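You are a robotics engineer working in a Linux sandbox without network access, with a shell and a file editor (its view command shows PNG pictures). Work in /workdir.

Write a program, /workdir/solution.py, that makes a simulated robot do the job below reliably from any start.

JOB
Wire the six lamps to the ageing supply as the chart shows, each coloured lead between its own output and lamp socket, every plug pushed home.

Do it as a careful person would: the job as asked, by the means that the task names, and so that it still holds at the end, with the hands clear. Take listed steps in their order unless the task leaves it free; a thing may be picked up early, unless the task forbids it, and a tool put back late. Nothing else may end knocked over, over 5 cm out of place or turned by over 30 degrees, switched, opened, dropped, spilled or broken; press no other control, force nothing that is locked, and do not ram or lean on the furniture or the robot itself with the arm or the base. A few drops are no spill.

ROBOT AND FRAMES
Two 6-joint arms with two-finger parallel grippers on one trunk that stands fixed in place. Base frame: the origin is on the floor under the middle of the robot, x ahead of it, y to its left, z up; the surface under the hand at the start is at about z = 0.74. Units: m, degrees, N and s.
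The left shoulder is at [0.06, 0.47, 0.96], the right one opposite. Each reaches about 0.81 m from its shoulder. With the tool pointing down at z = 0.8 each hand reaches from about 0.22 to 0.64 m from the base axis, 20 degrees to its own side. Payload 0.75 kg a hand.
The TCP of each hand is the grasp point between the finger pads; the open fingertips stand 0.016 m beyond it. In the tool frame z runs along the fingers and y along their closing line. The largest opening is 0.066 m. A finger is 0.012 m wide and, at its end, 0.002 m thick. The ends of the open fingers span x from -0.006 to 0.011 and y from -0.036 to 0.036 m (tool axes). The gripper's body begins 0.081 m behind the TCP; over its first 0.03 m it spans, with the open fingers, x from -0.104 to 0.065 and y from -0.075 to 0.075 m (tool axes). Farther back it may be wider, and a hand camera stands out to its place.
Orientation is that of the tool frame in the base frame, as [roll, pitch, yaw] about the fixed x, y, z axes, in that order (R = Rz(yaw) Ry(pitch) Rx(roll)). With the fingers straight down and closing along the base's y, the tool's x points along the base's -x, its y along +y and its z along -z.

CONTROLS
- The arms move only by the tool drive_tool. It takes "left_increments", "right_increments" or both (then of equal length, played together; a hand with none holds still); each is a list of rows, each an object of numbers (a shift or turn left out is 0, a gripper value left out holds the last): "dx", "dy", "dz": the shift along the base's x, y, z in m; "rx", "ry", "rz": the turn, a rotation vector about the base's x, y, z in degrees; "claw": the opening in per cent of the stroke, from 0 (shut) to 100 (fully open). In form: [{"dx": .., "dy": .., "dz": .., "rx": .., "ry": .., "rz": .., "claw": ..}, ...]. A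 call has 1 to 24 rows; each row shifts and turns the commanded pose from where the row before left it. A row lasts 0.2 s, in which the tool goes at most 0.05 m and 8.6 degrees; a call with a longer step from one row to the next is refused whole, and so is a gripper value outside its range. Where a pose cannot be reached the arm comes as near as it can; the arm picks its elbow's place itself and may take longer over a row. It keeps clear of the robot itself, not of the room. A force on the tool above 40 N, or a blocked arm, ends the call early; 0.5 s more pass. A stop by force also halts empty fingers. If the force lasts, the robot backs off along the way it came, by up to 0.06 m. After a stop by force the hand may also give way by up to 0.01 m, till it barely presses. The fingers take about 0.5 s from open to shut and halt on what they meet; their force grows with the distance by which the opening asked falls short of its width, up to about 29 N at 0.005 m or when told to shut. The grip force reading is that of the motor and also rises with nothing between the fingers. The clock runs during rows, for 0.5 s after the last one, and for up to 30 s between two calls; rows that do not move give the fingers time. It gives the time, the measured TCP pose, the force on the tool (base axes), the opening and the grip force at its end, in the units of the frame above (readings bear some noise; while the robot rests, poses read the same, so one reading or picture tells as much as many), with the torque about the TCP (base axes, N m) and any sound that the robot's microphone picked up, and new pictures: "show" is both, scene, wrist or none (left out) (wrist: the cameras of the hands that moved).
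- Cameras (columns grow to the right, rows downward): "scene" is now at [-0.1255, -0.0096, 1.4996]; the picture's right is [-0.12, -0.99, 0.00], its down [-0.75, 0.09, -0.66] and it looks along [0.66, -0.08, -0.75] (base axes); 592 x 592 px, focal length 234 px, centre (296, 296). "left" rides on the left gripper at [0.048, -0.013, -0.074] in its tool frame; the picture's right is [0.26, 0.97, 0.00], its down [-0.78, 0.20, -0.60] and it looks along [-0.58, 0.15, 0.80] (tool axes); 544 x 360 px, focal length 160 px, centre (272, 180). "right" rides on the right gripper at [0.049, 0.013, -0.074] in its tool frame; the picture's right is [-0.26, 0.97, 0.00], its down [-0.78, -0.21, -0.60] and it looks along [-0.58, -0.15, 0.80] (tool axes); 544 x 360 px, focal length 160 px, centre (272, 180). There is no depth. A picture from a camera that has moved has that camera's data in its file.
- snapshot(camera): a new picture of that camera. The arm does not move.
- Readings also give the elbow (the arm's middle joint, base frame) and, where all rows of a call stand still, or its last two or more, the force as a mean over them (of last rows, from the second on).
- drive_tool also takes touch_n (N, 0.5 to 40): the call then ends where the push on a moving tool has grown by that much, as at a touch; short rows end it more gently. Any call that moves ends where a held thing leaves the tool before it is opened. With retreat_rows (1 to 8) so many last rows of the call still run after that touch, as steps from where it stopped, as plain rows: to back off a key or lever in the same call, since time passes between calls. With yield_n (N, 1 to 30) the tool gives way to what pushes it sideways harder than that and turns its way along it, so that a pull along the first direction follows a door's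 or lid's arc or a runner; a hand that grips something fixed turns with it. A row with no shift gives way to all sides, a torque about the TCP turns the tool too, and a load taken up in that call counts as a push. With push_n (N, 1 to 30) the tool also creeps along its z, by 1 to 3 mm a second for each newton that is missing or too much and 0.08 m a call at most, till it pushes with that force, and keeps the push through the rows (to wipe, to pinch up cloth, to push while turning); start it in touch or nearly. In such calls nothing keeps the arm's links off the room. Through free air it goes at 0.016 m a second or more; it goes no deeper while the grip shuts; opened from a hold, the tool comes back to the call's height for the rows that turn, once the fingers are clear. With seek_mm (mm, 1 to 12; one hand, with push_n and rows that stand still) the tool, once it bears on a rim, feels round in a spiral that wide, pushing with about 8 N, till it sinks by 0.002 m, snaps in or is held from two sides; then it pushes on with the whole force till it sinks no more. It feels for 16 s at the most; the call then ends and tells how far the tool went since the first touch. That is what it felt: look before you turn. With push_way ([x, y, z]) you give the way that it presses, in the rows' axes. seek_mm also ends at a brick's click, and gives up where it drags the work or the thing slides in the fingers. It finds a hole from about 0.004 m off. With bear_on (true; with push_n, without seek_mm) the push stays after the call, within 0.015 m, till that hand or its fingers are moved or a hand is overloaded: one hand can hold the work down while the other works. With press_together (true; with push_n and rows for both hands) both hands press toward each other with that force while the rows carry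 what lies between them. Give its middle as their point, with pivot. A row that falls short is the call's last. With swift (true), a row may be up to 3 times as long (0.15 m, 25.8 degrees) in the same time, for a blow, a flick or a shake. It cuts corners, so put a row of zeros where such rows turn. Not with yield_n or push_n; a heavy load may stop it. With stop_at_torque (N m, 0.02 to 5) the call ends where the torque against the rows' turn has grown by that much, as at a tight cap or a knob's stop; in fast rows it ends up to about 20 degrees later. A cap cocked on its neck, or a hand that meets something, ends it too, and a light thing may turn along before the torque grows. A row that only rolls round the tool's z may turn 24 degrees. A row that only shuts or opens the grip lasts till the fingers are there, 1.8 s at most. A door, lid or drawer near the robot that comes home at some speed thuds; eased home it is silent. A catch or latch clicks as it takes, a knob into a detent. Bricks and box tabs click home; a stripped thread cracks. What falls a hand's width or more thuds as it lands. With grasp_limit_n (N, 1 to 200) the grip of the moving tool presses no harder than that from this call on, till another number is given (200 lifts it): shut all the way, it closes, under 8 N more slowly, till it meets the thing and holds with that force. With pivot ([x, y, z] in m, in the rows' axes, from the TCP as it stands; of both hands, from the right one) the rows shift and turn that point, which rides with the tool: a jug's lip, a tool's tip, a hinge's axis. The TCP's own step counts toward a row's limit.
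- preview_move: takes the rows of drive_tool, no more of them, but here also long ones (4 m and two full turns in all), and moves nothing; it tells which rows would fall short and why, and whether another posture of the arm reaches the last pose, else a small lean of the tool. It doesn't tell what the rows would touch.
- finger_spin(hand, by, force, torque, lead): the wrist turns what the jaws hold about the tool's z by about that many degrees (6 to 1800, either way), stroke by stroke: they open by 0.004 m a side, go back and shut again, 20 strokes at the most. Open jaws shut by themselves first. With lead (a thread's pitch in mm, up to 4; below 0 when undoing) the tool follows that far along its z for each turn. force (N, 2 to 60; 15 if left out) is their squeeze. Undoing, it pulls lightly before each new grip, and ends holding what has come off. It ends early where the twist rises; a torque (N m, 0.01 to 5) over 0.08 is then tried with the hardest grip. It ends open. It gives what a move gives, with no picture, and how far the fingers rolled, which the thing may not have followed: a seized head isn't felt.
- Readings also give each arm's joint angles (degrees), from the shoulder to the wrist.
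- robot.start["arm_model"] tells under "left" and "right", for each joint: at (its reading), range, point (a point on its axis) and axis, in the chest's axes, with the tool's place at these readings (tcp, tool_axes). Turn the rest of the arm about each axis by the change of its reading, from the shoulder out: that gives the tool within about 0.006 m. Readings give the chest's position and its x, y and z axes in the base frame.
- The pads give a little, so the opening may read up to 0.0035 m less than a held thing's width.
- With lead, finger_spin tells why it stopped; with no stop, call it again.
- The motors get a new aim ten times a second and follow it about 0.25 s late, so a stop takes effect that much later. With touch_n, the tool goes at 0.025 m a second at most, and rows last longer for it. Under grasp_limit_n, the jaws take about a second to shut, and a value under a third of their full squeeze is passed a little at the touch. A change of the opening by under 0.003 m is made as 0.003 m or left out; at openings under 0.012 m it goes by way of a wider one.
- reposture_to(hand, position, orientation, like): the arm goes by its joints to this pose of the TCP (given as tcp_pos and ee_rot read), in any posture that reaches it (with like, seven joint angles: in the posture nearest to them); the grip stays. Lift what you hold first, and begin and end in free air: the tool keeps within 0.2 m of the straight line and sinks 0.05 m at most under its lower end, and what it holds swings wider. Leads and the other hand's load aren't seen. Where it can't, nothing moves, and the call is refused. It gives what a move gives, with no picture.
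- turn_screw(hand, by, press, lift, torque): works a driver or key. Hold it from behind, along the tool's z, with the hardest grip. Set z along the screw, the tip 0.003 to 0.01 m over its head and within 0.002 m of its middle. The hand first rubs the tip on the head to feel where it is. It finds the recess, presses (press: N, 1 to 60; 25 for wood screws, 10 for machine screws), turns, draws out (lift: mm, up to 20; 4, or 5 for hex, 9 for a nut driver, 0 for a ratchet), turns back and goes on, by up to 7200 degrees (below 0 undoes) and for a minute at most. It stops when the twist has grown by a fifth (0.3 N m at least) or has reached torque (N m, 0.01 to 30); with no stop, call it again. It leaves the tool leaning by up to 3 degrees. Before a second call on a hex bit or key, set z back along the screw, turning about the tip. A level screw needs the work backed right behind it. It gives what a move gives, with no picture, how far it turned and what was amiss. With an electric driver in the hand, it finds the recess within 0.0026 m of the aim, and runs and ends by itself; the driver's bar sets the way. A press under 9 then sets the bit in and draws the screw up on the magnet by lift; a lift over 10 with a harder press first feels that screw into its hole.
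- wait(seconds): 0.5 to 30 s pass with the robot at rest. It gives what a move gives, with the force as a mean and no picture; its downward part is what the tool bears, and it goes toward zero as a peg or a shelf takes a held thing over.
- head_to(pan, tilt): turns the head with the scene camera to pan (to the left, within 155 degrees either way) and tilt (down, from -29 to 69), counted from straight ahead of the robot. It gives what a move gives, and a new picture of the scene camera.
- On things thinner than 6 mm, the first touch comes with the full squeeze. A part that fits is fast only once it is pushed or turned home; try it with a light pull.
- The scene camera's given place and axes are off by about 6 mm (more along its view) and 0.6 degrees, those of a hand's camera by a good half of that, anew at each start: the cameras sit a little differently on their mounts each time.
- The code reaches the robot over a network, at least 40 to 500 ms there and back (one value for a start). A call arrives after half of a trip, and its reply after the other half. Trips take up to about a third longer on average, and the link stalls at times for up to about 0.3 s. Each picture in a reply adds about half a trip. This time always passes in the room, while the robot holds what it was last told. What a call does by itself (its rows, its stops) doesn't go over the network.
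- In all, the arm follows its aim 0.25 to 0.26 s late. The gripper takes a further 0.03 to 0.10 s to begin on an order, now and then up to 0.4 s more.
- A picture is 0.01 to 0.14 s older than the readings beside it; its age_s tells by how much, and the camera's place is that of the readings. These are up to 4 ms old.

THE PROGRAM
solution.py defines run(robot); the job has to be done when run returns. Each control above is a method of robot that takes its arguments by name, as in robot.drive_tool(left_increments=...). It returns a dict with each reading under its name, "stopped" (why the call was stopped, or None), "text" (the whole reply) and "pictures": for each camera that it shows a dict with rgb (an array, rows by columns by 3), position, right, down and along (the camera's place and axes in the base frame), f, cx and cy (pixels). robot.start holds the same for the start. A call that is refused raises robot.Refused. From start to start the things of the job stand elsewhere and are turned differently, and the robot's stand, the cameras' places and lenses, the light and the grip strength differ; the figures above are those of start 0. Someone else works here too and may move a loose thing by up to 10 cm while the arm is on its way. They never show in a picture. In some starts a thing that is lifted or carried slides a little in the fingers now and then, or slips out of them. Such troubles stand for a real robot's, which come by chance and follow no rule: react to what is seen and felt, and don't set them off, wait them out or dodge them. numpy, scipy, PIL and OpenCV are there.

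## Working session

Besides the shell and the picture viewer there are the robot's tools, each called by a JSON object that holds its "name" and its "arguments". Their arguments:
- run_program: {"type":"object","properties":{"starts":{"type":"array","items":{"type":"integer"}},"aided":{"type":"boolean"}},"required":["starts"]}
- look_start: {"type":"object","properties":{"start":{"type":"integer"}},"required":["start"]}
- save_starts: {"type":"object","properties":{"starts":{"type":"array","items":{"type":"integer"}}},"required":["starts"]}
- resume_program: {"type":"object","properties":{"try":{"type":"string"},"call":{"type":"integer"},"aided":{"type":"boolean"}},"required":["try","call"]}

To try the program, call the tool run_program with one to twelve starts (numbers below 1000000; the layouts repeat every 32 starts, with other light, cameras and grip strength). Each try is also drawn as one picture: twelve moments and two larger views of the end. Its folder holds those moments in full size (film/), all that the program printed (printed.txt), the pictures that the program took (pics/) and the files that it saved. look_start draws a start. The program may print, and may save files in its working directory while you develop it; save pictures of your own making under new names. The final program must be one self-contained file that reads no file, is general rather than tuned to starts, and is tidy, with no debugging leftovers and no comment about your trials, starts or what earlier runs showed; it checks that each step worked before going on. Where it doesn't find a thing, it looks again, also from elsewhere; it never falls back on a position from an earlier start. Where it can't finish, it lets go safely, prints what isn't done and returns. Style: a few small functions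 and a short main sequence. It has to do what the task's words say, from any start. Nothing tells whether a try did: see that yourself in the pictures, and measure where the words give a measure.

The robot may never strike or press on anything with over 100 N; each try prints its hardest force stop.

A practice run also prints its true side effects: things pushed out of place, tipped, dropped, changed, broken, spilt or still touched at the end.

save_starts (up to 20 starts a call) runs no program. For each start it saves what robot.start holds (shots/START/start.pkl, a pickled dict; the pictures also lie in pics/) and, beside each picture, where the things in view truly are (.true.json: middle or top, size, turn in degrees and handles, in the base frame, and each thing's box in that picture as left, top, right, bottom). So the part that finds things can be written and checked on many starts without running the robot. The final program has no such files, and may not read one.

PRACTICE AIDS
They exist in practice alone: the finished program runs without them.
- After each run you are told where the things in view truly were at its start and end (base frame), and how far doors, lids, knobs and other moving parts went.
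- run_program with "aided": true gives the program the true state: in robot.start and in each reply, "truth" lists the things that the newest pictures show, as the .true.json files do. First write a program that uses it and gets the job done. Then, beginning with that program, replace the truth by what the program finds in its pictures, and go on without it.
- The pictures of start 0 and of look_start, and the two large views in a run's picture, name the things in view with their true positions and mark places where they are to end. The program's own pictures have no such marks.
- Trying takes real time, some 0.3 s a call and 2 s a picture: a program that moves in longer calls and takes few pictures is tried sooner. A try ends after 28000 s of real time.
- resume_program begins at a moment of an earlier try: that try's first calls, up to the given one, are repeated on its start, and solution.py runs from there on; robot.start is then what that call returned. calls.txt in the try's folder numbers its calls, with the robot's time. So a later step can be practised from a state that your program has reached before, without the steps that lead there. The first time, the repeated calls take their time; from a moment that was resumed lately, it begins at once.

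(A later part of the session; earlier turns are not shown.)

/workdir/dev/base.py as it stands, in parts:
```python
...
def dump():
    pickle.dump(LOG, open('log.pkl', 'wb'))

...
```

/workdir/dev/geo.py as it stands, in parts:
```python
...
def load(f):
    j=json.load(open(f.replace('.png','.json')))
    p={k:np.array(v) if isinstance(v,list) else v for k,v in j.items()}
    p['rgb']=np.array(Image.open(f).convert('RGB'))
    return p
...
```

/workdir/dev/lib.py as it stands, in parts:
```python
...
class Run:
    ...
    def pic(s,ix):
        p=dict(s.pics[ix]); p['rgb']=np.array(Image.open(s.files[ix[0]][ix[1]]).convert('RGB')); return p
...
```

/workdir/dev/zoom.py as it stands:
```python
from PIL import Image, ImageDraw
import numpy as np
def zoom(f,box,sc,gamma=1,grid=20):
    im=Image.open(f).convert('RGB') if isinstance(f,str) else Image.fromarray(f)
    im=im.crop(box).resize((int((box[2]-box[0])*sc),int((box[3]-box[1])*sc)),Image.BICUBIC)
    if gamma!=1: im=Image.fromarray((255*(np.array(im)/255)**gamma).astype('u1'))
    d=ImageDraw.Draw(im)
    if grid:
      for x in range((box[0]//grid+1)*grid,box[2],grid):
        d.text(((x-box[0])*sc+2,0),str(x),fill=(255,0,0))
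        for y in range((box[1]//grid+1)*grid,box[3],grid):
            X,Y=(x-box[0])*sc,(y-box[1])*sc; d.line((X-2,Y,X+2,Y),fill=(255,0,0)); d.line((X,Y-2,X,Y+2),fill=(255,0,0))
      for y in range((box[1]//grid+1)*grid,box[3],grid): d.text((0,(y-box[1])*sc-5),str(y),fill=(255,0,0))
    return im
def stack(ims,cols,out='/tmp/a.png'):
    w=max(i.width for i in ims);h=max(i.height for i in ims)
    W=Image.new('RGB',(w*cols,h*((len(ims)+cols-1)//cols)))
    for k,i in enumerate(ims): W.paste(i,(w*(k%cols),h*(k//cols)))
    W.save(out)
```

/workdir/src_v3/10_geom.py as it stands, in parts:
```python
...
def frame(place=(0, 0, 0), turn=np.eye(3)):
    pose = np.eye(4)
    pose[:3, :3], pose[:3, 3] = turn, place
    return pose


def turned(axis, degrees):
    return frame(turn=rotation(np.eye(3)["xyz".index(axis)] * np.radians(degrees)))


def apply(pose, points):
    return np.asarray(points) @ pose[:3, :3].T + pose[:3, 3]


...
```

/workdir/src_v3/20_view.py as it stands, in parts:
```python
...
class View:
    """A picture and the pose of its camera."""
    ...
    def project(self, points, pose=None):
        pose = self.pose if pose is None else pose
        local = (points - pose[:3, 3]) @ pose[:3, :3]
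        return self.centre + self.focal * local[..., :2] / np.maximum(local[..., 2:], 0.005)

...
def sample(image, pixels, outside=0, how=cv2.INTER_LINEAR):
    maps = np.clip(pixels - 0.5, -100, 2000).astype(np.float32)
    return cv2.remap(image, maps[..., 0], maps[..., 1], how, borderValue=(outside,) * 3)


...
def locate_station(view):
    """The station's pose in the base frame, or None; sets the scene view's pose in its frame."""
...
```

```bash
cd /workdir && cat src/70_handle.py src/80_tug.py src/90_job.py dev/hook.py
```

```text
# ---------------------------------------------------------------- handling plugs

FINGERTIP = np.array([2.5 * MM, 0, 12 * MM])
PIN_TIP = np.array([PIN, 0, 0])


def close_on(arm, tool, least, most, short=3.5 * MM):
    """Sink onto a grip pose, or a little short of it, and shut the fingers; checks the width of what they hold."""
    left = arm.creep(apply(tool, FINGERTIP), 2, 5, FINGERTIP)
    say("sunk", left * 1000, arm.force)  #DEV
    if abs(left[2]) > short or np.linalg.norm(left[:2]) > 6 * MM:
        raise Trouble("something is in the fingers' way")
    arm.grip(0)
    say("closed", left * 1000, arm.opening, arm.force)  #DEV
    if not least < arm.opening < most:
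        raise Trouble(f"the fingers hold {arm.opening / MM:.0f} mm")


def release(arm):
    arm.grip(OPENING)
    arm.move(arm.pose @ frame((0, 0, -0.012)), shifted(arm.pose, -0.01, 0, 0.035), stride=0.012)


def hover_over(cell, colour, plug, socket):
    """Bring a hand over a plug, following it if it lies elsewhere by then."""
    for _ in range(3):
        choice = choose_grip(cell, plug, socket)
        if choice is None:
            raise Trouble(f"there is no room to grip the {colour} plug")
        _, arm, style, direct = choice
        say("pick", arm.name, style, direct, pm(plug))  #DEV
        cell.go(arm, shifted(plug_grip(plug, style), z=0.05))
        arm.grip(OPENING)
        view = hide_plugged(cell, cell.look(arm))
        before, plug = plug, sight_plug(view, colour, plug)
        if distance(before, plug) < 0.025 and before[:3, 0] @ plug[:3, 0] > 0.9 \
                and can_grip(cell, arm, plug_grip(plug, style)):
            return arm, style, direct, plug, cable_beside(view, plug)
    raise Trouble(f"the {colour} plug could not be approached")


def pick_plug(cell, colour, plug, socket):
    """Take a plug off the bench. Returns the arm, the plug's pose on it and if it can go straight in."""
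    arm, style, direct, plug, high = hover_over(cell, colour, plug, socket)
    arm.move(shifted(plug_grip(plug, style), z=0.022))
    before, plug = plug, sight_plug(hide_plugged(cell, cell.look(arm)), colour, plug)
    if distance(before, plug) > 0.012 or before[:3, 0] @ plug[:3, 0] < 0.85:
        raise Trouble(f"the {colour} plug has moved")
    say("high", high)  #DEV
    close_on(arm, plug_grip(plug, style, high), *PLUG_WIDTHS, short=(3 if high else 5.5) * MM)
    pinch = apply(np.linalg.inv(arm.pose), apply(plug, PINCH[:3, 3])) * [1, 0, 1]
    along = unit(arm.pose[:3, :3].T @ plug[:3, 0] * [1, 0, 1])
    across = np.array([0, -np.sign(along[0]), 0])
    held = frame(pinch, np.c_[along, across, np.cross(along, across)]) @ np.linalg.inv(PINCH)
    back = min(-0.07 - arm.pose[0, 3], 0)
    arm.move(shifted(arm.pose, back / 2, 0, 0.015), shifted(arm.pose, back, 0, 0.05))
    held, sure = sight_held(cell, arm, colour, held)
    return arm, held, direct and sure


def lay_down(cell, arm, colour, held, socket, scene):
    """Lay the held plug on a free spot from which it can be taken straight to the socket."""
    spots = np.array(list(itertools.product(np.arange(-0.2, -0.09, 0.02), np.arange(-0.46, 0.47, 0.03),
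                                            (0, 30, -30, 60, -60))))
    places = np.c_[spots[:, :2], 0 * spots[:, 0]]
    cost = (25 * crowding(scene, places) + 2 * np.linalg.norm(places - middle_of(arm.pose @ held), axis=1)
            + 2 * np.abs(places[:, 1] - SOCKET_Y[socket]) - 2 * places[:, 0] + np.abs(spots[:, 2]) / 150)
    if cell.anchor(colour):
        cost[np.hypot(places[:, 0], places[:, 1] - SOCKET_Y[cell.anchor(colour)]) > 0.36] = np.inf
    order = [k for k in np.argsort(cost) if cost[k] < np.inf]
    for easy, k in itertools.product((DIRECT_STYLES[:4], None), order):
        plug = lying(*spots[k]) @ np.linalg.inv(PINCH)
        tool = plug @ np.linalg.inv(held)
        tool = shifted(tool, z=max(2 * MM - apply(tool, fingers_at(14 * MM))[:, 2].min(), 1.5 * MM))
        if can_grip(cell, arm, tool) and (easy is None or any(direct_grips(cell, plug, socket, easy))):
            say("lay down", spots[k], easy is None)  #DEV
            cell.go(arm, shifted(tool, z=0.05))
            arm.move(shifted(tool, z=0.015))
            arm.creep(tool[:3, 3], 2, 2)
            return release(arm)
    raise Trouble(f"there is no spot for the {colour} plug")


def push(arm, held):
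    """Push the plug along its socket with rising force, then slacken; tells whether it snapped home."""
    tip, since = apply(held, PIN_TIP), len(arm.heard)
    force, more, step = 0, 0, 3 * MM
    with contextlib.suppress(Trouble):
        while force + more <= 18 and np.linalg.norm(arm.force) < 36 and apply(arm.pose, tip)[0] < 0.018:
            before, home = apply(arm.pose, tip)[0], "snap" in arm.heard[since:]
            arm.nudge((min(step, 1.5 * MM) if home else step, 0, 0), 0 if home else more, tip)
            force, step = force + more, np.clip(apply(arm.pose, tip)[0] - before, 0, 3 * MM)
            more = 3 if step < MM else 0
            say("push", force, pm(arm.pose @ held), arm.force, arm.heard[since:])  #DEV
            if home:
                break
        arm.slacken()
    say("pushed", force, pm(arm.pose @ held), arm.force, arm.heard[since:])  #DEV
    return "snap" in arm.heard[since:] and "pop" not in arm.heard[since:]


def plug_in(cell, arm, colour, held, socket):
    """Bring the held plug to its socket and push it home. Returns the hold if that did not work."""
    seat = choose_seat(cell, arm, socket, held)
    if seat is None:
        return held
    cell.go(arm, shifted(seat, -0.08, 0, 0.02) @ np.linalg.inv(held))
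    for rise in (0, 0, 1.2 * MM, -1.2 * MM):
        mouth = seat[:3, 3] + [0, 0, rise]
        held, sure = sight_held(cell, arm, colour, held)
        seat = choose_seat(cell, arm, socket, held)
        if not sure or seat is None:
            break
        arm.move(shifted(seat, -0.045) @ np.linalg.inv(held))
        arm.creep(mouth - [0.022, 0, 0], 0, 2, apply(held, PIN_TIP))
        held, sure = sight_held(cell, arm, colour, held)
        if sure and (arm.pose @ held)[:3, 0] @ seat[:3, 0] > np.cos(np.radians(4)):
            left = arm.creep(mouth - [4 * MM, 0, 0], 0, 4, apply(held, PIN_TIP))
            for x in (3 * MM, 2 * MM):
                if np.linalg.norm(left[1:]) > 0.6 * MM:
                    left = arm.creep(mouth - [x, 0, 0], 0, 1, apply(held, PIN_TIP))
            if push(arm, held):
                cell.plugged[socket] = colour
                return release(arm)
            say("touch")  #DEV
        arm.move(shifted(arm.pose, -0.065 - (arm.pose @ held)[0, 3]), stride=0.015)
    return held


def check_socket(cell, socket):
    """Look at a plugged plug. It is pushed again if it stands off, and struck off the list if it is out."""
    seats = [(arm, choose_seat(cell, arm, socket, HELD)) for arm in cell.nearest(SOCKET_Y[socket])]
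    arm, seat = next(option for option in seats if option[1] is not None)
    tool, depth = seat @ np.linalg.inv(HELD), None
    for back, up in ((0.01, 0.035), (0.02, 0.06), (0.01, 0.035)):
        if depth is not None:
            say("EVENT reseat")  #DEV
            arm.grip(OPENING)
            arm.move(shifted(tool, -depth, 0, 0.022))
            close_on(arm, shifted(tool, -depth), *PLUG_WIDTHS)
            push(arm, HELD)
            release(arm)
        if np.linalg.norm(gap(arm.pose, shifted(tool, -back, 0, up))[:3]) > 0.012:
            cell.go(arm, shifted(tool, -back, 0, up))
        depth = seated_depth(cell.look(arm), cell.plugged[socket], socket)
        if depth is not None and depth < 2 * MM:
            return
    if depth is None:
        say("EVENT out" + socket)  #DEV
        del cell.plugged[socket]


def let_go(cell):
    """Set down whatever is held, open the fingers and rise clear."""
    for arm in cell.arms:
        try:
            tip = apply(arm.pose, fingers_at(14 * MM))[:, 2].min()
            if 2 * MM < arm.opening < 19 * MM and 8 * MM < tip < 0.15:
                back = min(0, -0.1 - arm.pose[0, 3])
                arm.move(shifted(arm.pose, back), shifted(arm.pose, back, 0, 8 * MM - tip), stride=0.015)
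            if tip < 0.15:
                release(arm)
        except Trouble:
            arm.grip(OPENING)


# ---------------------------------------------------------------- tugging a lead

STEP = 5 * MM
CABLE_STYLES = sorted(itertools.product((0, 20, -20, 40, -40, 180, 160, 200, 140, 220), (TILT, 34, 15, 0),
                                        (0, 12, -12, 22, -22)), key=awkwardness)


def trace_lead(views, colour, plug):
    """Points a step apart from a plug's tail along its cable to the front of the other plug.

    A beam search keeps the smooth courses that run over most of the lead's colour."""
    layers = [np.dstack([np.minimum(2 * colourness(view, colour, strict=True), 1), np.minimum(2 * clutter(view), 1),
                         np.ones_like(view.hidden)]) * (1 - view.hidden[..., None]) for view in views]
    starts = np.array(list(itertools.product(range(-6, 7, 3), range(160, 201, 10))))
    paths = apply(plug, [(-0.03, y * MM, 0) for y in starts[:, 0]])[:, None]
    headings, scores = np.radians(heading_of(plug) + starts[:, 1]), np.zeros(len(starts))
    turns, best = np.radians(np.arange(-30, 31, 7.5)), (0, paths[0])
    for _ in range(102):
        parent, turn = (a.ravel() for a in np.meshgrid(np.arange(len(paths)), turns))
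        heading = headings[parent] + turn
        points = paths[parent, -1] + STEP * np.c_[np.cos(heading), np.sin(heading), np.full(len(turn), -0.5)]
        points[:, 2] = np.maximum(points[:, 2], CABLE_Z)
        own, other, seen = np.max([sample(layer, view.project(points)[None])[0]
                                   for layer, view in zip(layers, views)], 0).T
        fresh = (np.linalg.norm(paths[parent, :-4] - points[:, None], axis=-1) > 7 * MM).all(1)
        score = (scores[parent] + own * fresh + (np.maximum(own, other) - 1) * seen / 2
                 - 1.5 * turn ** 2 - 0.1 - (points[:, 0] > 0))
        order = np.argsort(-score)
        cells = np.round(np.c_[points[:, :2] / (3 * MM), heading / 0.25])[order]
        keep = order[np.sort(np.unique(cells, axis=0, return_index=True)[1])[:500]]
        paths = np.concatenate([paths[parent[keep]], points[keep, None]], 1)
        headings, scores = heading[keep], score[keep]
        best = max(best, (scores[0], paths[0]), key=lambda option: option[0])
    note("trace", dict(colour=colour, plug=plug, poses=[view.pose for view in views], path=best[1]))  #DEV
    return best[1]


def view_lead(cell, y):
    """Two pictures from above that together show the bench on either side of y."""
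    arm, views = cell.nearest(y)[0], []
    for x in (-0.17, -0.07):
        cell.go(arm, cell.near(arm, (x, y, 0.19), -15 * arm.side, tilt=0))
        if arm.opening < 0.06:
            arm.grip(FULL_OPENING)
        views.append(cell.look(arm))
    return views


def choose_cable_grip(cell, views, course, whim):
    """A free place on the cable near the end of its course: arm, pose, style and the place's index.

    The greater the whim, the more the choice varies from one go to the next."""
    landing = MM * np.array([(x, side * y, 0) for x in range(-8, 9, 2) for y in range(8, 17, 2) for side in (1, -1)])
    clutters, best = [clutter(view) for view in views], (np.inf, None)
    for k in range(len(course) - 12, 14, -2):
        way = course[k + 2] - course[k - 2]
        cable = frame(course[k]) @ turned("z", np.degrees(np.arctan2(way[1], way[0])))
        crowded = max(sample(amount, view.project(apply(cable, landing))[None]).mean()
                      for amount, view in zip(clutters, views))
        cost = 15 * STEP * (len(course) - k) + 25 * crowded + whim * cell.dice.random()
        for style, arm in itertools.product(CABLE_STYLES, cell.arms):
            if cost + awkwardness(style) / 2 < best[0] and can_grip(cell, arm, grip_pose(cable, style, 0)):
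                best = cost + awkwardness(style) / 2, (arm, cable, style, k)
    if best[1] is None:
        raise Trouble("there is no room to grip the cable")
    return best[1]


def grip_cable(cell, arm, colour, cable, style):
    """Pinch a cable. One that stands off the bench sits loose above the fingertips, so they then try higher up."""
    cell.go(arm, shifted(grip_pose(cable, style, 0), z=0.06))
    arm.grip(OPENING)
    across = np.arange(-24, 25)
    for z in (0.035, 0.022):
        view = cell.look(arm)
        spots = MM * np.array([[(x, y, 0) for x in range(-6, 7, 2)] for y in across])
        seen = sample(colourness(view, colour, strict=True), view.project(apply(cable, spots))).mean(1)
        seen = gaussian_filter1d(seen, 1.5) * np.exp(-(across / 30) ** 2)
        say("cable", across[seen.argmax()], seen.max())  #DEV
        if seen.max() < 0.15:
            raise Trouble(f"the {colour} cable is not there")
        cable = cable @ frame((0, across[seen.argmax()] * MM, 0))
        tool = grip_pose(cable, style, 0)
        if not cell.fits(arm, tool, margin=2 * MM):
            raise Trouble("there is no room to grip the cable")
        arm.move(shifted(tool, z=z))
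    close_on(arm, tool, -MM, 9.5 * MM, short=6 * MM)
    for _ in range(3):
        if arm.opening < MM:
            arm.grip(16 * MM)
            arm.move(shifted(arm.pose, z=7 * MM))
            arm.grip(0)
            say("higher", arm.opening)  #DEV
    if arm.opening < MM:
        raise Trouble(f"the fingers missed the {colour} cable")


def tug(cell, colour, plug, socket, scene):
    """Draw a plug that cannot be gripped into the open by its cable. It need not show if the other is plugged."""
    anchor = cell.anchor(colour)
    known = seat_of(anchor) if anchor else plug
    views = view_lead(cell, np.mean([apply(pose, (-0.1, 0, 0))[1] for pose in (known, plug) if pose is not None]))
    course = trace_lead(views, colour, known)
    course = course if anchor else np.vstack([course[::-1], apply(plug, [(-k * STEP, 0, 0) for k in range(5, -1, -1)])])
    arm, cable, style, k = choose_cable_grip(cell, views, course, cell.goes[colour] / 3)
    say("tug", arm.name, pm(cable), style, k, len(course), course[-1] * 1000)  #DEV
    grip_cable(cell, arm, colour, cable, style)
    start, end = arm.pose, course[-1] * [1, 1, 0]
    goals = np.array([(x, course[k, 1] + y, 0) for x in np.arange(-0.22, -0.05, 0.02) for y in np.arange(-0.2, 0.21, 0.02)])
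    slack = np.minimum(np.linalg.norm(end - goals, axis=1), STEP * (len(course) - k))
    drawn, shifts = goals + unit(end - goals) * slack[:, None], goals - course[k] * [1, 1, 0]
    cost = (np.maximum(np.abs(drawn[:, 0] + 0.14), 0.03) + 0.05 * np.abs(drawn[:, 1] - SOCKET_Y[socket])
            + 0.5 * crowding(scene, drawn) + 0.4 * np.linalg.norm(shifts, axis=1)
            + 5 * np.maximum(0.055 - np.linalg.norm(drawn - end, axis=1), 0))
    if anchor:
        cost += 10 * (np.linalg.norm(goals - course[0], axis=1) > STEP * k - 0.02)
    shift = next((shifts[i] for i in np.argsort(cost) if can_grip(cell, arm, shifted(start, *shifts[i]))), np.zeros(3))
    say("tug by", shift * 1000)  #DEV
    rise = max(0.036 - start[2, 3], 0)
    arm.move(shifted(start, *(0.015 * unit(shift))[:2], rise), shifted(start, *shift[:2], rise),
             shifted(start, *shift[:2], 0.02 - start[2, 3]), stride=0.02)
    release(arm)


# ---------------------------------------------------------------- the job

def easiest_first(cell, found, socket):
    """Order loose plugs by how well they can be taken; one by the panel or the bench's edge had best go first."""
    def cost(find):
        score, plug = find
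        grip, x = choose_grip(cell, plug, socket), middle_of(plug)[0]
        return (20 if grip is None else grip[0]) + 15 * max(0.95 - score, 0) - 100 * max(abs(x + 0.15), 0.07)

    return [plug for _, plug in sorted(found, key=cost)]


def advance(cell, colour, socket, scene):
    """One go at getting a plug of this lead into the socket, or at least nearer to that."""
    found = find_plugs(cell, colour, scene)
    say("found", colour, *[f"{s:.2f}{pm(p)[[0, 1, 5]].astype(int)}" for s, p in search_plugs(scene, colour)])  #DEV
    if not cell.anchor(colour) and (not found or cell.failures[colour] % 6 == 5):
        found = sweep(cell, colour)
    plugs = easiest_first(cell, found, socket)
    turn = cell.failures[colour] % (len(plugs) + 1)
    if turn == len(plugs) or choose_grip(cell, plugs[turn], socket) is None:
        tug(cell, colour, plugs[turn % len(plugs)] if plugs else None, socket, scene)
        cell.failures[colour] = 0
        return
    arm, held, direct = pick_plug(cell, colour, plugs[turn], socket)
    if direct:
        held = plug_in(cell, arm, colour, held, socket)
    if socket in cell.plugged:
        cell.failures[colour] = 0
        check_socket(cell, socket)
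    else:
        cell.failures[colour] = cell.goes[colour] // 4 % 2
        lay_down(cell, arm, colour, held, socket, scene)


def next_lead(cell, chart, scene):
    """The lead to work on: one that could be swept off the bench's edge, else one that is half plugged,
    else the one most likely to get buried under other cables. A stubborn lead waits its turn."""
    def rank(colour):
        waits = 30 * (cell.goes[colour] // 8)
        if cell.anchor(colour):
            return waits - 4
        offside = np.mean([abs(plug[1, 3]) for _, plug in find_plugs(cell, colour, scene)] or [1])
        brink = max(-0.25 - outermost(scene, colour), 0)
        return waits + 2 * offside + 3 * abs(SOCKET_Y[chart[colour][0]]) - 400 * brink

    return min((colour for colour in chart if not set(chart[colour]) <= set(cell.plugged)), key=rank)


def attempt(cell, step, *details):
    """Run a step; if it fails, let go of everything. Tells whether it worked."""
    try:
        step(cell, *details)
        return True
    except (Trouble, cell.robot.Refused) as trouble:
        say("TROUBLE", trouble)  #DEV
        let_go(cell)
        return False


def wire(cell, chart):
    """Plug lead after lead, lamp end first: that draws it to its own side, clear of the loops on the other."""
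    while len(cell.plugged) < 2 * len(chart) and sum(cell.goes.values()) < 60:
        scene = hide_plugged(cell, cell.survey())
        colour = next_lead(cell, chart, scene)
        socket = next(socket for socket in chart[colour] if socket not in cell.plugged)
        say("=====", colour, socket, cell.goes[colour], cell.failures[colour])  #DEV
        cell.goes[colour] += 1
        if not attempt(cell, advance, colour, socket, scene):
            cell.failures[colour] += 1
        if len(cell.plugged) == 2 * len(chart) or any("pop" in arm.heard for arm in cell.arms):
            for arm in cell.arms:
                arm.heard = ""
            for socket in sorted(cell.plugged, key=SOCKET_Y.get):
                attempt(cell, check_socket, socket)


def run(robot):
    cell = Cell(robot)
    find_station(cell)
    for arm in cell.arms:
        calibrate_arm(cell, arm)
    chart = dict(red="B1", yellow="A2", green="D3", blue="C4", white="F5", orange="E6")
    wire(cell, chart)
    cell.survey()
    print("missing", [s for s in SOCKET_Y if s not in cell.plugged])

# ---- development logging
np.set_printoptions(precision=1, suppress=True, linewidth=200)
import pickle as _pickle, traceback as _tb, time as _time
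_LOG = []
_NOTES = []
_COUNT = {}
class _Spy:
    def __init__(s, robot):
        s._r = robot; s.Refused = robot.Refused; s.start = robot.start; s._keep('start', {}, robot.start)
    def _keep(s, name, kw, r):
        k = {a: b for a, b in r.items() if a != 'pictures'}
        k['pictures'] = {}
        for c, p in (r.get('pictures') or {}).items():
            _COUNT[c] = _COUNT.get(c, -1) + 1
            p['index'] = (c, _COUNT[c]); _COUNT['last'] = p['index']
            k['pictures'][c] = {a: b for a, b in p.items() if a != 'rgb'}
        _LOG.append((name, kw, k))
    def __getattr__(s, name):
        f = getattr(s._r, name)
        def call(**kw):
            r = f(**kw); s._keep(name, kw, r); return r
        return call
def say(*a):
    with np.printoptions(precision=2, suppress=True, linewidth=200):
        print(f'[{len(_LOG) - 1}]', *a, file=_OUT, flush=True)
_OUT = open('dev.txt', 'w')
def pm(p): return np.round(np.r_[p[:3, 3] * 1000, np.degrees(rotvec(p[:3, :3]))], 1)
def note(kind, *a):
    if kind == 'calibrate':
        arm, view, expected, shows, found, good = a
        g = gap(expected, view.pose)
        say('cal', arm.name, _COUNT['last'][1], shows.sum(), found.sum(), good, g[:3] * 1000, np.degrees(g[3:]))
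        _NOTES.append((kind, _COUNT['last'], dict(pose=view.pose, expected=expected, shows=shows, found=found, tool=arm.pose, q=arm.q, mount=arm.mount, opening=arm.opening)))
    else:
        _NOTES.append((kind, _COUNT['last'], a[0]))
_run = run
def run(robot):
    spy = _Spy(robot)
    try:
        _run(spy)
    except Exception:
        _tb.print_exc(file=__import__('sys').stdout)
    finally:
        _pickle.dump((_LOG, _NOTES), open('log.pkl', 'wb'))
```

```bash
cd /workdir && cp -r src src_v4 && cat dev/lib.py && cat dev/sumr.py && cat dev/fin.py && ls dev && ls runs | tail -15 && ls runs/022_start22 | head
```

```text
import sys, glob, pickle, numpy as np
from PIL import Image
sys.path.insert(0,'/workdir/dev')
from zoom import zoom, stack
np.set_printoptions(precision=2,suppress=True,linewidth=180)
exec(''.join(open(f).read() for f in sorted(glob.glob('/workdir/src/*.py'))))
def note(*a): pass
def say(*a): pass
def pm(p): return np.round(np.r_[p[:3, 3] * 1000, np.degrees(rotvec(p[:3, :3]))], 1)
class Run:
    def __init__(s,n):
        n,_,st=str(n).partition('.')
        s.dir=glob.glob(f'/workdir/runs/{int(n):03d}_start{st or "*"}')[0]
        s.log,s.notes=pickle.load(open(s.dir+'/log.pkl','rb'))
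        s.files={c:sorted(glob.glob(f'{s.dir}/pics/*_{c}.png'),key=lambda f:int(f.split('/')[-1].split('_')[0])) for c in ('left','right','scene')}
        s.pics={p['index']:p for _,_,r in s.log for p in r['pictures'].values()}
        s.call={p['index']:i for i,(_,_,r) in enumerate(s.log) for p in r['pictures'].values()}
    def pic(s,ix):
        p=dict(s.pics[ix]); p['rgb']=np.array(Image.open(s.files[ix[0]][ix[1]]).convert('RGB')); return p
    def view(s,ix,pose=None): return View(s.pic(ix),pose)
def dots(view,pix,ok=None,sc=3,box=None,flip=True,rad=1.3,gamma=1):
    rgb=(255*(view.rgb/255)**gamma).astype('u1')
    im=cv2.resize(rgb,None,fx=sc,fy=sc,interpolation=cv2.INTER_CUBIC)
    ok=np.ones(len(pix),bool) if ok is None else ok
    for (u,v),o in zip(pix,ok):
        if abs(u)<1e4 and abs(v)<1e4: cv2.circle(im,(int(u*sc*16-8),int(v*sc*16-8)),int(rad*16),(0,255,0) if o else (255,0,255),-1,cv2.LINE_AA,4)
    im=Image.fromarray(im)
    if box: im=im.crop([int(b*sc) for b in box])
    return im.rotate(180) if flip else im
class FakeRobot:
    def __init__(s,R):
        s.start=dict(R.log[0][2]); s.start['pictures']={c:R.pic((c,0)) for c in R.log[0][2]['pictures']}
def joint_moves(R,name):
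    """per drive call: index, q before, commanded dq, actual dq"""
    a=Arm(FakeRobot(R),name,R.log[0][2]); out=[]
    for i,(n,kw,r) in enumerate(R.log[1:],1):
        q0=a.q.copy()
        if name+'_tcp_pos' in r: a.read(r)
        rows=kw.get(name+'_increments')
        if rows:
            p=a.chain(q0)[0]; q=q0
            for w in rows:
                st=np.array([w.get(k,0) for k in ROW_KEYS],float); st[3:]=np.radians(st[3:]); p=nudged(p,st); q=a.solve(p,q)[0]
            out.append((i,np.degrees(q0),np.degrees(q-q0),np.degrees(a.q-q0),len(rows)))
    return out
"""sumr.py RUN : one line of events per start"""
import sys,glob,pickle,re,numpy as np
SY=dict(zip("123456ABCDEF",[125,75,25,-25,-75,-125,414.4,320.2,226.1,-226.1,-320.2,-414.4]))
CH=dict(zip("123456BADCFE",2*["red","yellow","green","blue","white","orange"]))
n,_,st=sys.argv[1].partition('.')
for d in sorted(glob.glob(f'/workdir/runs/{int(n):03d}_start{st or "*"}')):
    try: log,notes=pickle.load(open(d+'/log.pkl','rb'))
    except Exception as e: print(d,'no log'); continue
    ev=[]; cur=None
    for l in open(d+'/dev.txt'):
        m=re.match(r'\[(\d+)\] (\S+) ?(.*)',l)
        if not m: continue
        i,k,r=int(m[1]),m[2],m[3]
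        if k=='=====':
            p=r.split(); ev.append((i,f'| {p[0][0]}{p[1]}' if p[1]!=cur else ';')); cur=p[1]
        elif k=='TROUBLE': ev.append((i,f'T{i}:'+' '.join(w for w in r.split() if w not in('the','plug','there','was','is','in') and w not in CH.values())[:22].replace(' ','_')))
        elif k=='touch': ev.append((i,f'miss{i}'))
        elif k=='lay': ev.append((i,f'lay{i}'))
        elif k=='tug' and not r.startswith('by'): ev.append((i,f'tug{i}'))
        elif k=='high' and r=='True': ev.append((i,'hi'))
        elif k=='closed':
            w=float(r.split(']')[1].split()[0])*1000
            if w>13: ev.append((i,f'w{w:.0f}'))
        elif k=='seated':
            x=float(r.split('[')[1].split()[0]); s=float(r.split()[-1])
            if x<-1.5 or s<0.6: ev.append((i,f'seat{i}{r[0]}({x},{s})'))
        elif k=='pushed' and float(r.split()[0])>15: ev.append((i,f'F{r.split()[0]}'))
        elif k=='EVENT': ev.append((i,f'{r}@{i}'))
    ev+=[(i,f'POP{i}') for i,(_,_,r) in enumerate(log) if 'pop' in r.get('heard','')]
    ev+=[(i,f'{r["heard"]}{i}') for i,(_,_,r) in enumerate(log) if r.get('heard','snap') not in('snap','pop')]
    ev+=[(i,f'STOP{i}') for i,(_,_,r) in enumerate(log) if r.get('stopped')]
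    ev.sort(key=lambda e:e[0])
    print(d.split('_')[-1],len(log),'calls:',' '.join(e for _,e in ev))
"""fin.py RUN : the last true place of every plug against its socket"""
from lib import *
TS=pickle.load(open('truest.pkl','rb')); CH=dict(zip("123456BADCFE",2*["red","yellow","green","blue","white","orange"]))
for d in sorted(glob.glob(f'/workdir/runs/{int(sys.argv[1]):03d}_start*')):
    st=int(d.split('start')[-1]); R=Run(f'{sys.argv[1]}.{st}'); out=[]
    for s,y in SOCKET_Y.items():
        v='--'
        for n,kw,r in R.log[-60:]:
            for t in r.get('truth') or []:
                c=np.array(t['centre'])-TS[st%32]
                if t['name']==CH[s]+' plug' and abs(c[1]-y)<.005 and c[0]>-.02 and abs(c[2]-.04)<.005: v=round(c[0]*1000)
        out.append(f'{s}:{v}')
    print(st,' '.join(out))
an1.py
an2.py
an3.py
an4.py
an5.py
base.py
cal1.py
cal2.py
fin.py
fithull.py
geo.py
hook.py
kin.py
lib.py
mont.py
panel.py
plugfit.py
raw.py
rect.py
scm.py
scn.py
seg.sh
show.py
stations.pkl
sumr.py
t1.py
t10.py
t11.py
t12.py
t13.py
t14.py
t15.py
t16.py
t17.py
t18.py
t19.py
t2.py
t20.py
t21.py
t22.py
t23.py
t24.py
t25.py
t26.py
t27.py
t3.py
t30.py
t31.py
t32.py
t33.py
t34.py
t35.py
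t4.py
t5.py
t6.py
t7.py
t8.py
t9.py
truest.pkl
trv.py
zoom.py
019_start30
020_start23
021_start29
022_start16
022_start17
022_start20
022_start22
022_start27
022_start28
022_start29
022_start3
022_start31
022_start5
022_start8
022_start9
calls.txt
dev.txt
film
film.png
log.pkl
pics
printed.txt
solution.py
```

View /workdir/start0/pics/000_scene.png

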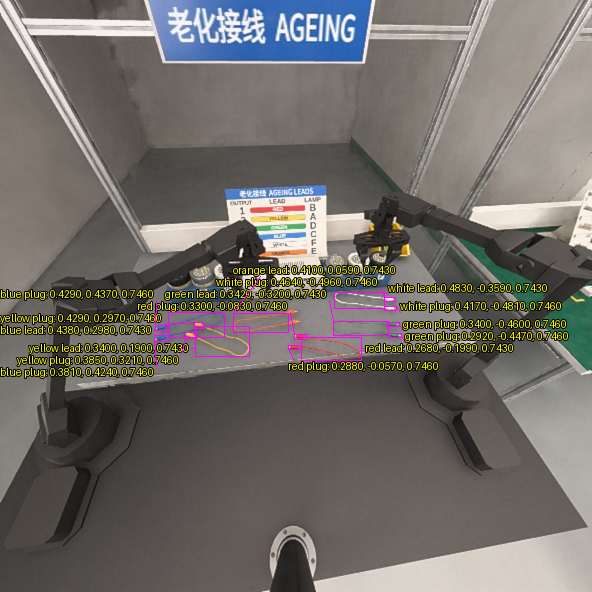

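```bash
cd /workdir/dev && cat > c1.py <<'EOF'
from lib import *
import json
ims=[]
for st in (3,8,22,29):
    R=Run(f'22.{st}')
    p=R.pic(('scene',1))
    v=View(p); S=locate_station(v)
    tr=[t for t in R.log[0][2].get('truth',[]) if 'plug' not in t['name'] and 'lead' not in t['name']]
    print(st,S[:3,3],[(t['name'],t.get('centre'),t.get('size')) for t in tr][:12])
    c=v.project(np.array([0.13,0,0.22]))
    x,y=int(c[0]),int(c[1])
    ims.append(Image.fromarray(cv2.resize(p['rgb'][y-60:y+60,x-80:x+80],None,fx=4,fy=4,interpolation=cv2.INTER_CUBIC)))
W=Image.new('RGB',(1280,960))
for k,im in enumerate(ims): W.paste(im,(k%2*640,k//2*480))
W.save('/tmp/a.png')
EOF
python3 c1.py
```

```text
3 [0.51 0.   0.74] []
8 [0.52 0.01 0.74] []
22 [0.55 0.06 0.74] []
29 [0.51 0.04 0.74] []
```

View /tmp/a.png

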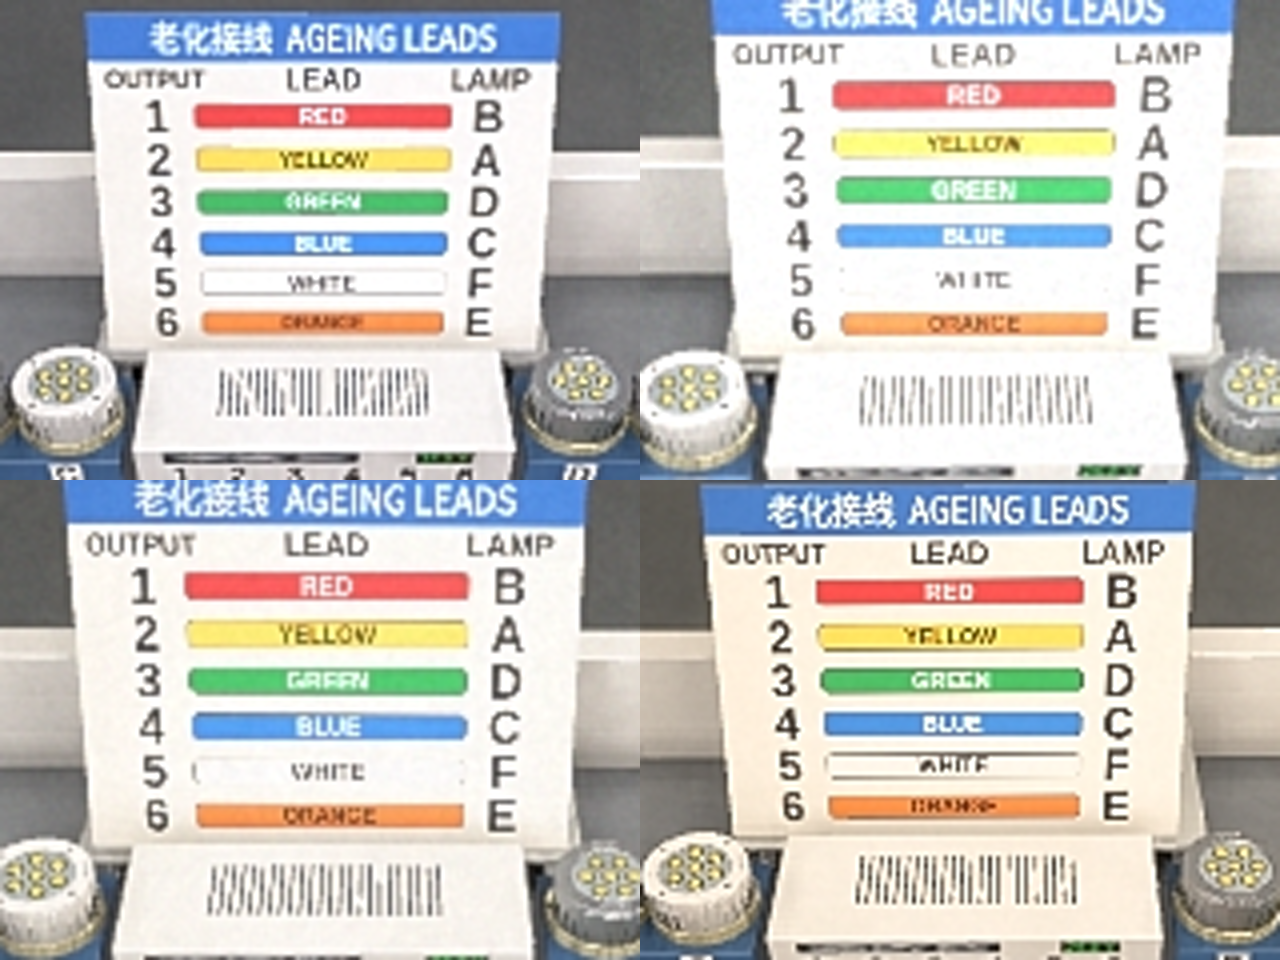

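```bash
cd /workdir/dev && python3 -c "import cv2;print(cv2.__version__)" && cat > c2.py <<'EOF'
from lib import *
ims=[]
ds=sorted(glob.glob('/workdir/runs/0[12]*_start*'))
seen={}
for d in ds:
    n=d.split('/')[-1]; st=int(n.split('start')[1]); r=int(n[:3])
    if r>=17: seen[st]=f'{r}.{st}'
print(sorted(seen))
pics={}
for st,k in sorted(seen.items()):
    try: R=Run(k); pics[st]=R.pic(('scene',1))
    except Exception as e: print(k,e)
pickle.dump(pics,open('scenes.pkl','wb'))
for st,p in list(pics.items())[:12]:
    v=View(p); S=locate_station(v)
    y,z=np.meshgrid(np.arange(0.25,-0.25,-0.0015),np.arange(0.42,0.02,-0.0015))
    ims.append(Image.fromarray(np.clip(sample(v.rgb,v.project(np.stack([0*y+0.15,y,z],-1)),how=cv2.INTER_CUBIC),0,255).astype('u1')))
w,h=ims[0].size
W=Image.new('RGB',(4*w,3*h))
for k,im in enumerate(ims): W.paste(im,(k%4*w,k//4*h))
W.save('/tmp/a.png'); print(w,h)
EOF
python3 c2.py
```

```text
4.12.0
[1, 3, 4, 5, 8, 9, 13, 14, 16, 17, 20, 22, 23, 27, 28, 29, 30, 31]
17.4 ('scene', 1)
20.23 ('scene', 1)
334 267
```

View /tmp/a.png

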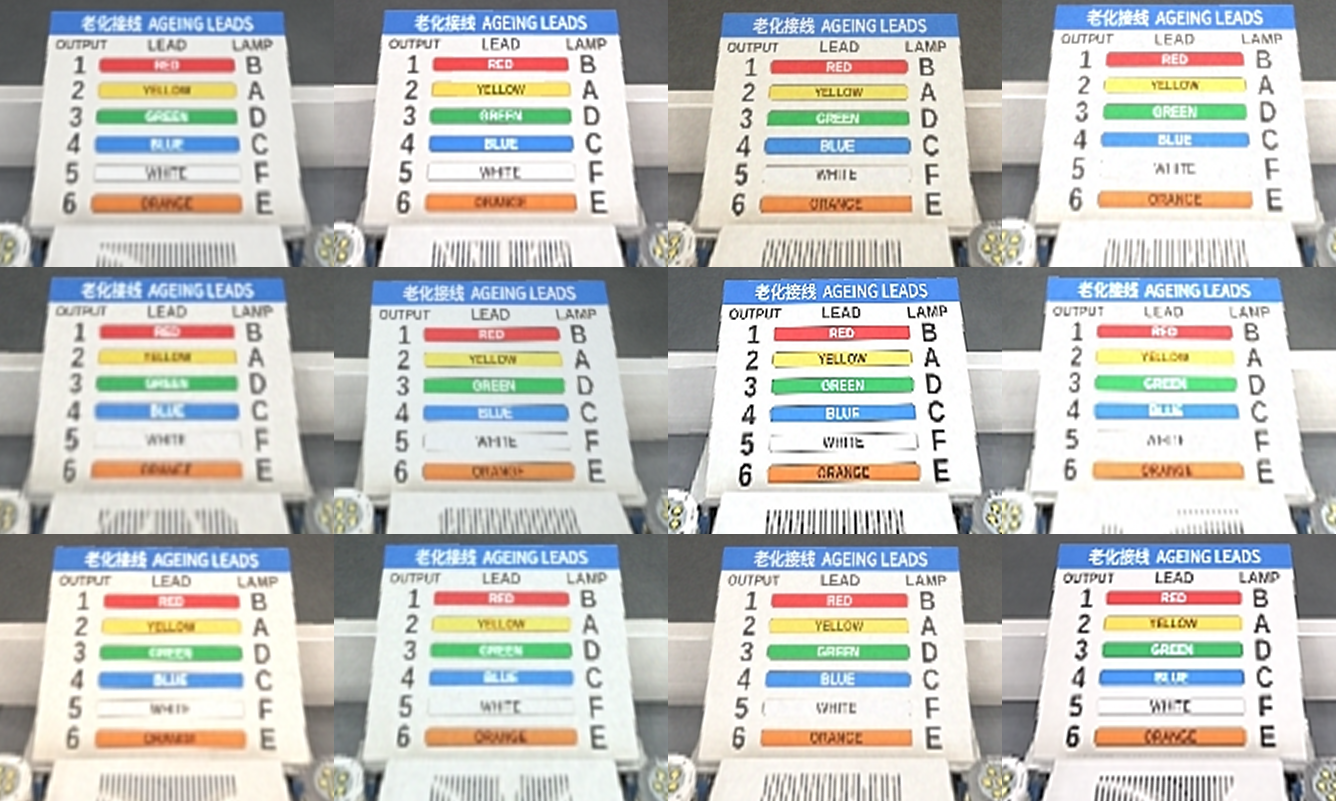

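```bash
cd /workdir/dev && cat > c3.py <<'EOF'
from lib import *
pics=pickle.load(open('scenes.pkl','rb'))
ims=[]
for st in (1,3,8):
  for lean in (10,15,20,25):
    v=View(pics[st]); S=locate_station(v)
    B=frame((0.15,0,0.08))@turned('y',lean)
    y,z=np.meshgrid(np.arange(0.26,-0.26,-0.002),np.arange(0.44,-0.04,-0.002))
    ims.append(Image.fromarray(np.clip(sample(v.rgb,v.project(apply(B,np.stack([0*y,y,z],-1))),how=cv2.INTER_CUBIC),0,255).astype('u1')))
w,h=ims[0].size
W=Image.new('RGB',(4*w,3*h))
for k,im in enumerate(ims): W.paste(im,(k%4*w,k//4*h))
W=W.resize((W.width*3//2,W.height*3//2),Image.BICUBIC)
W.save('/tmp/a.png'); print(w,h)
EOF
python3 c3.py
```

```text
260 240
```

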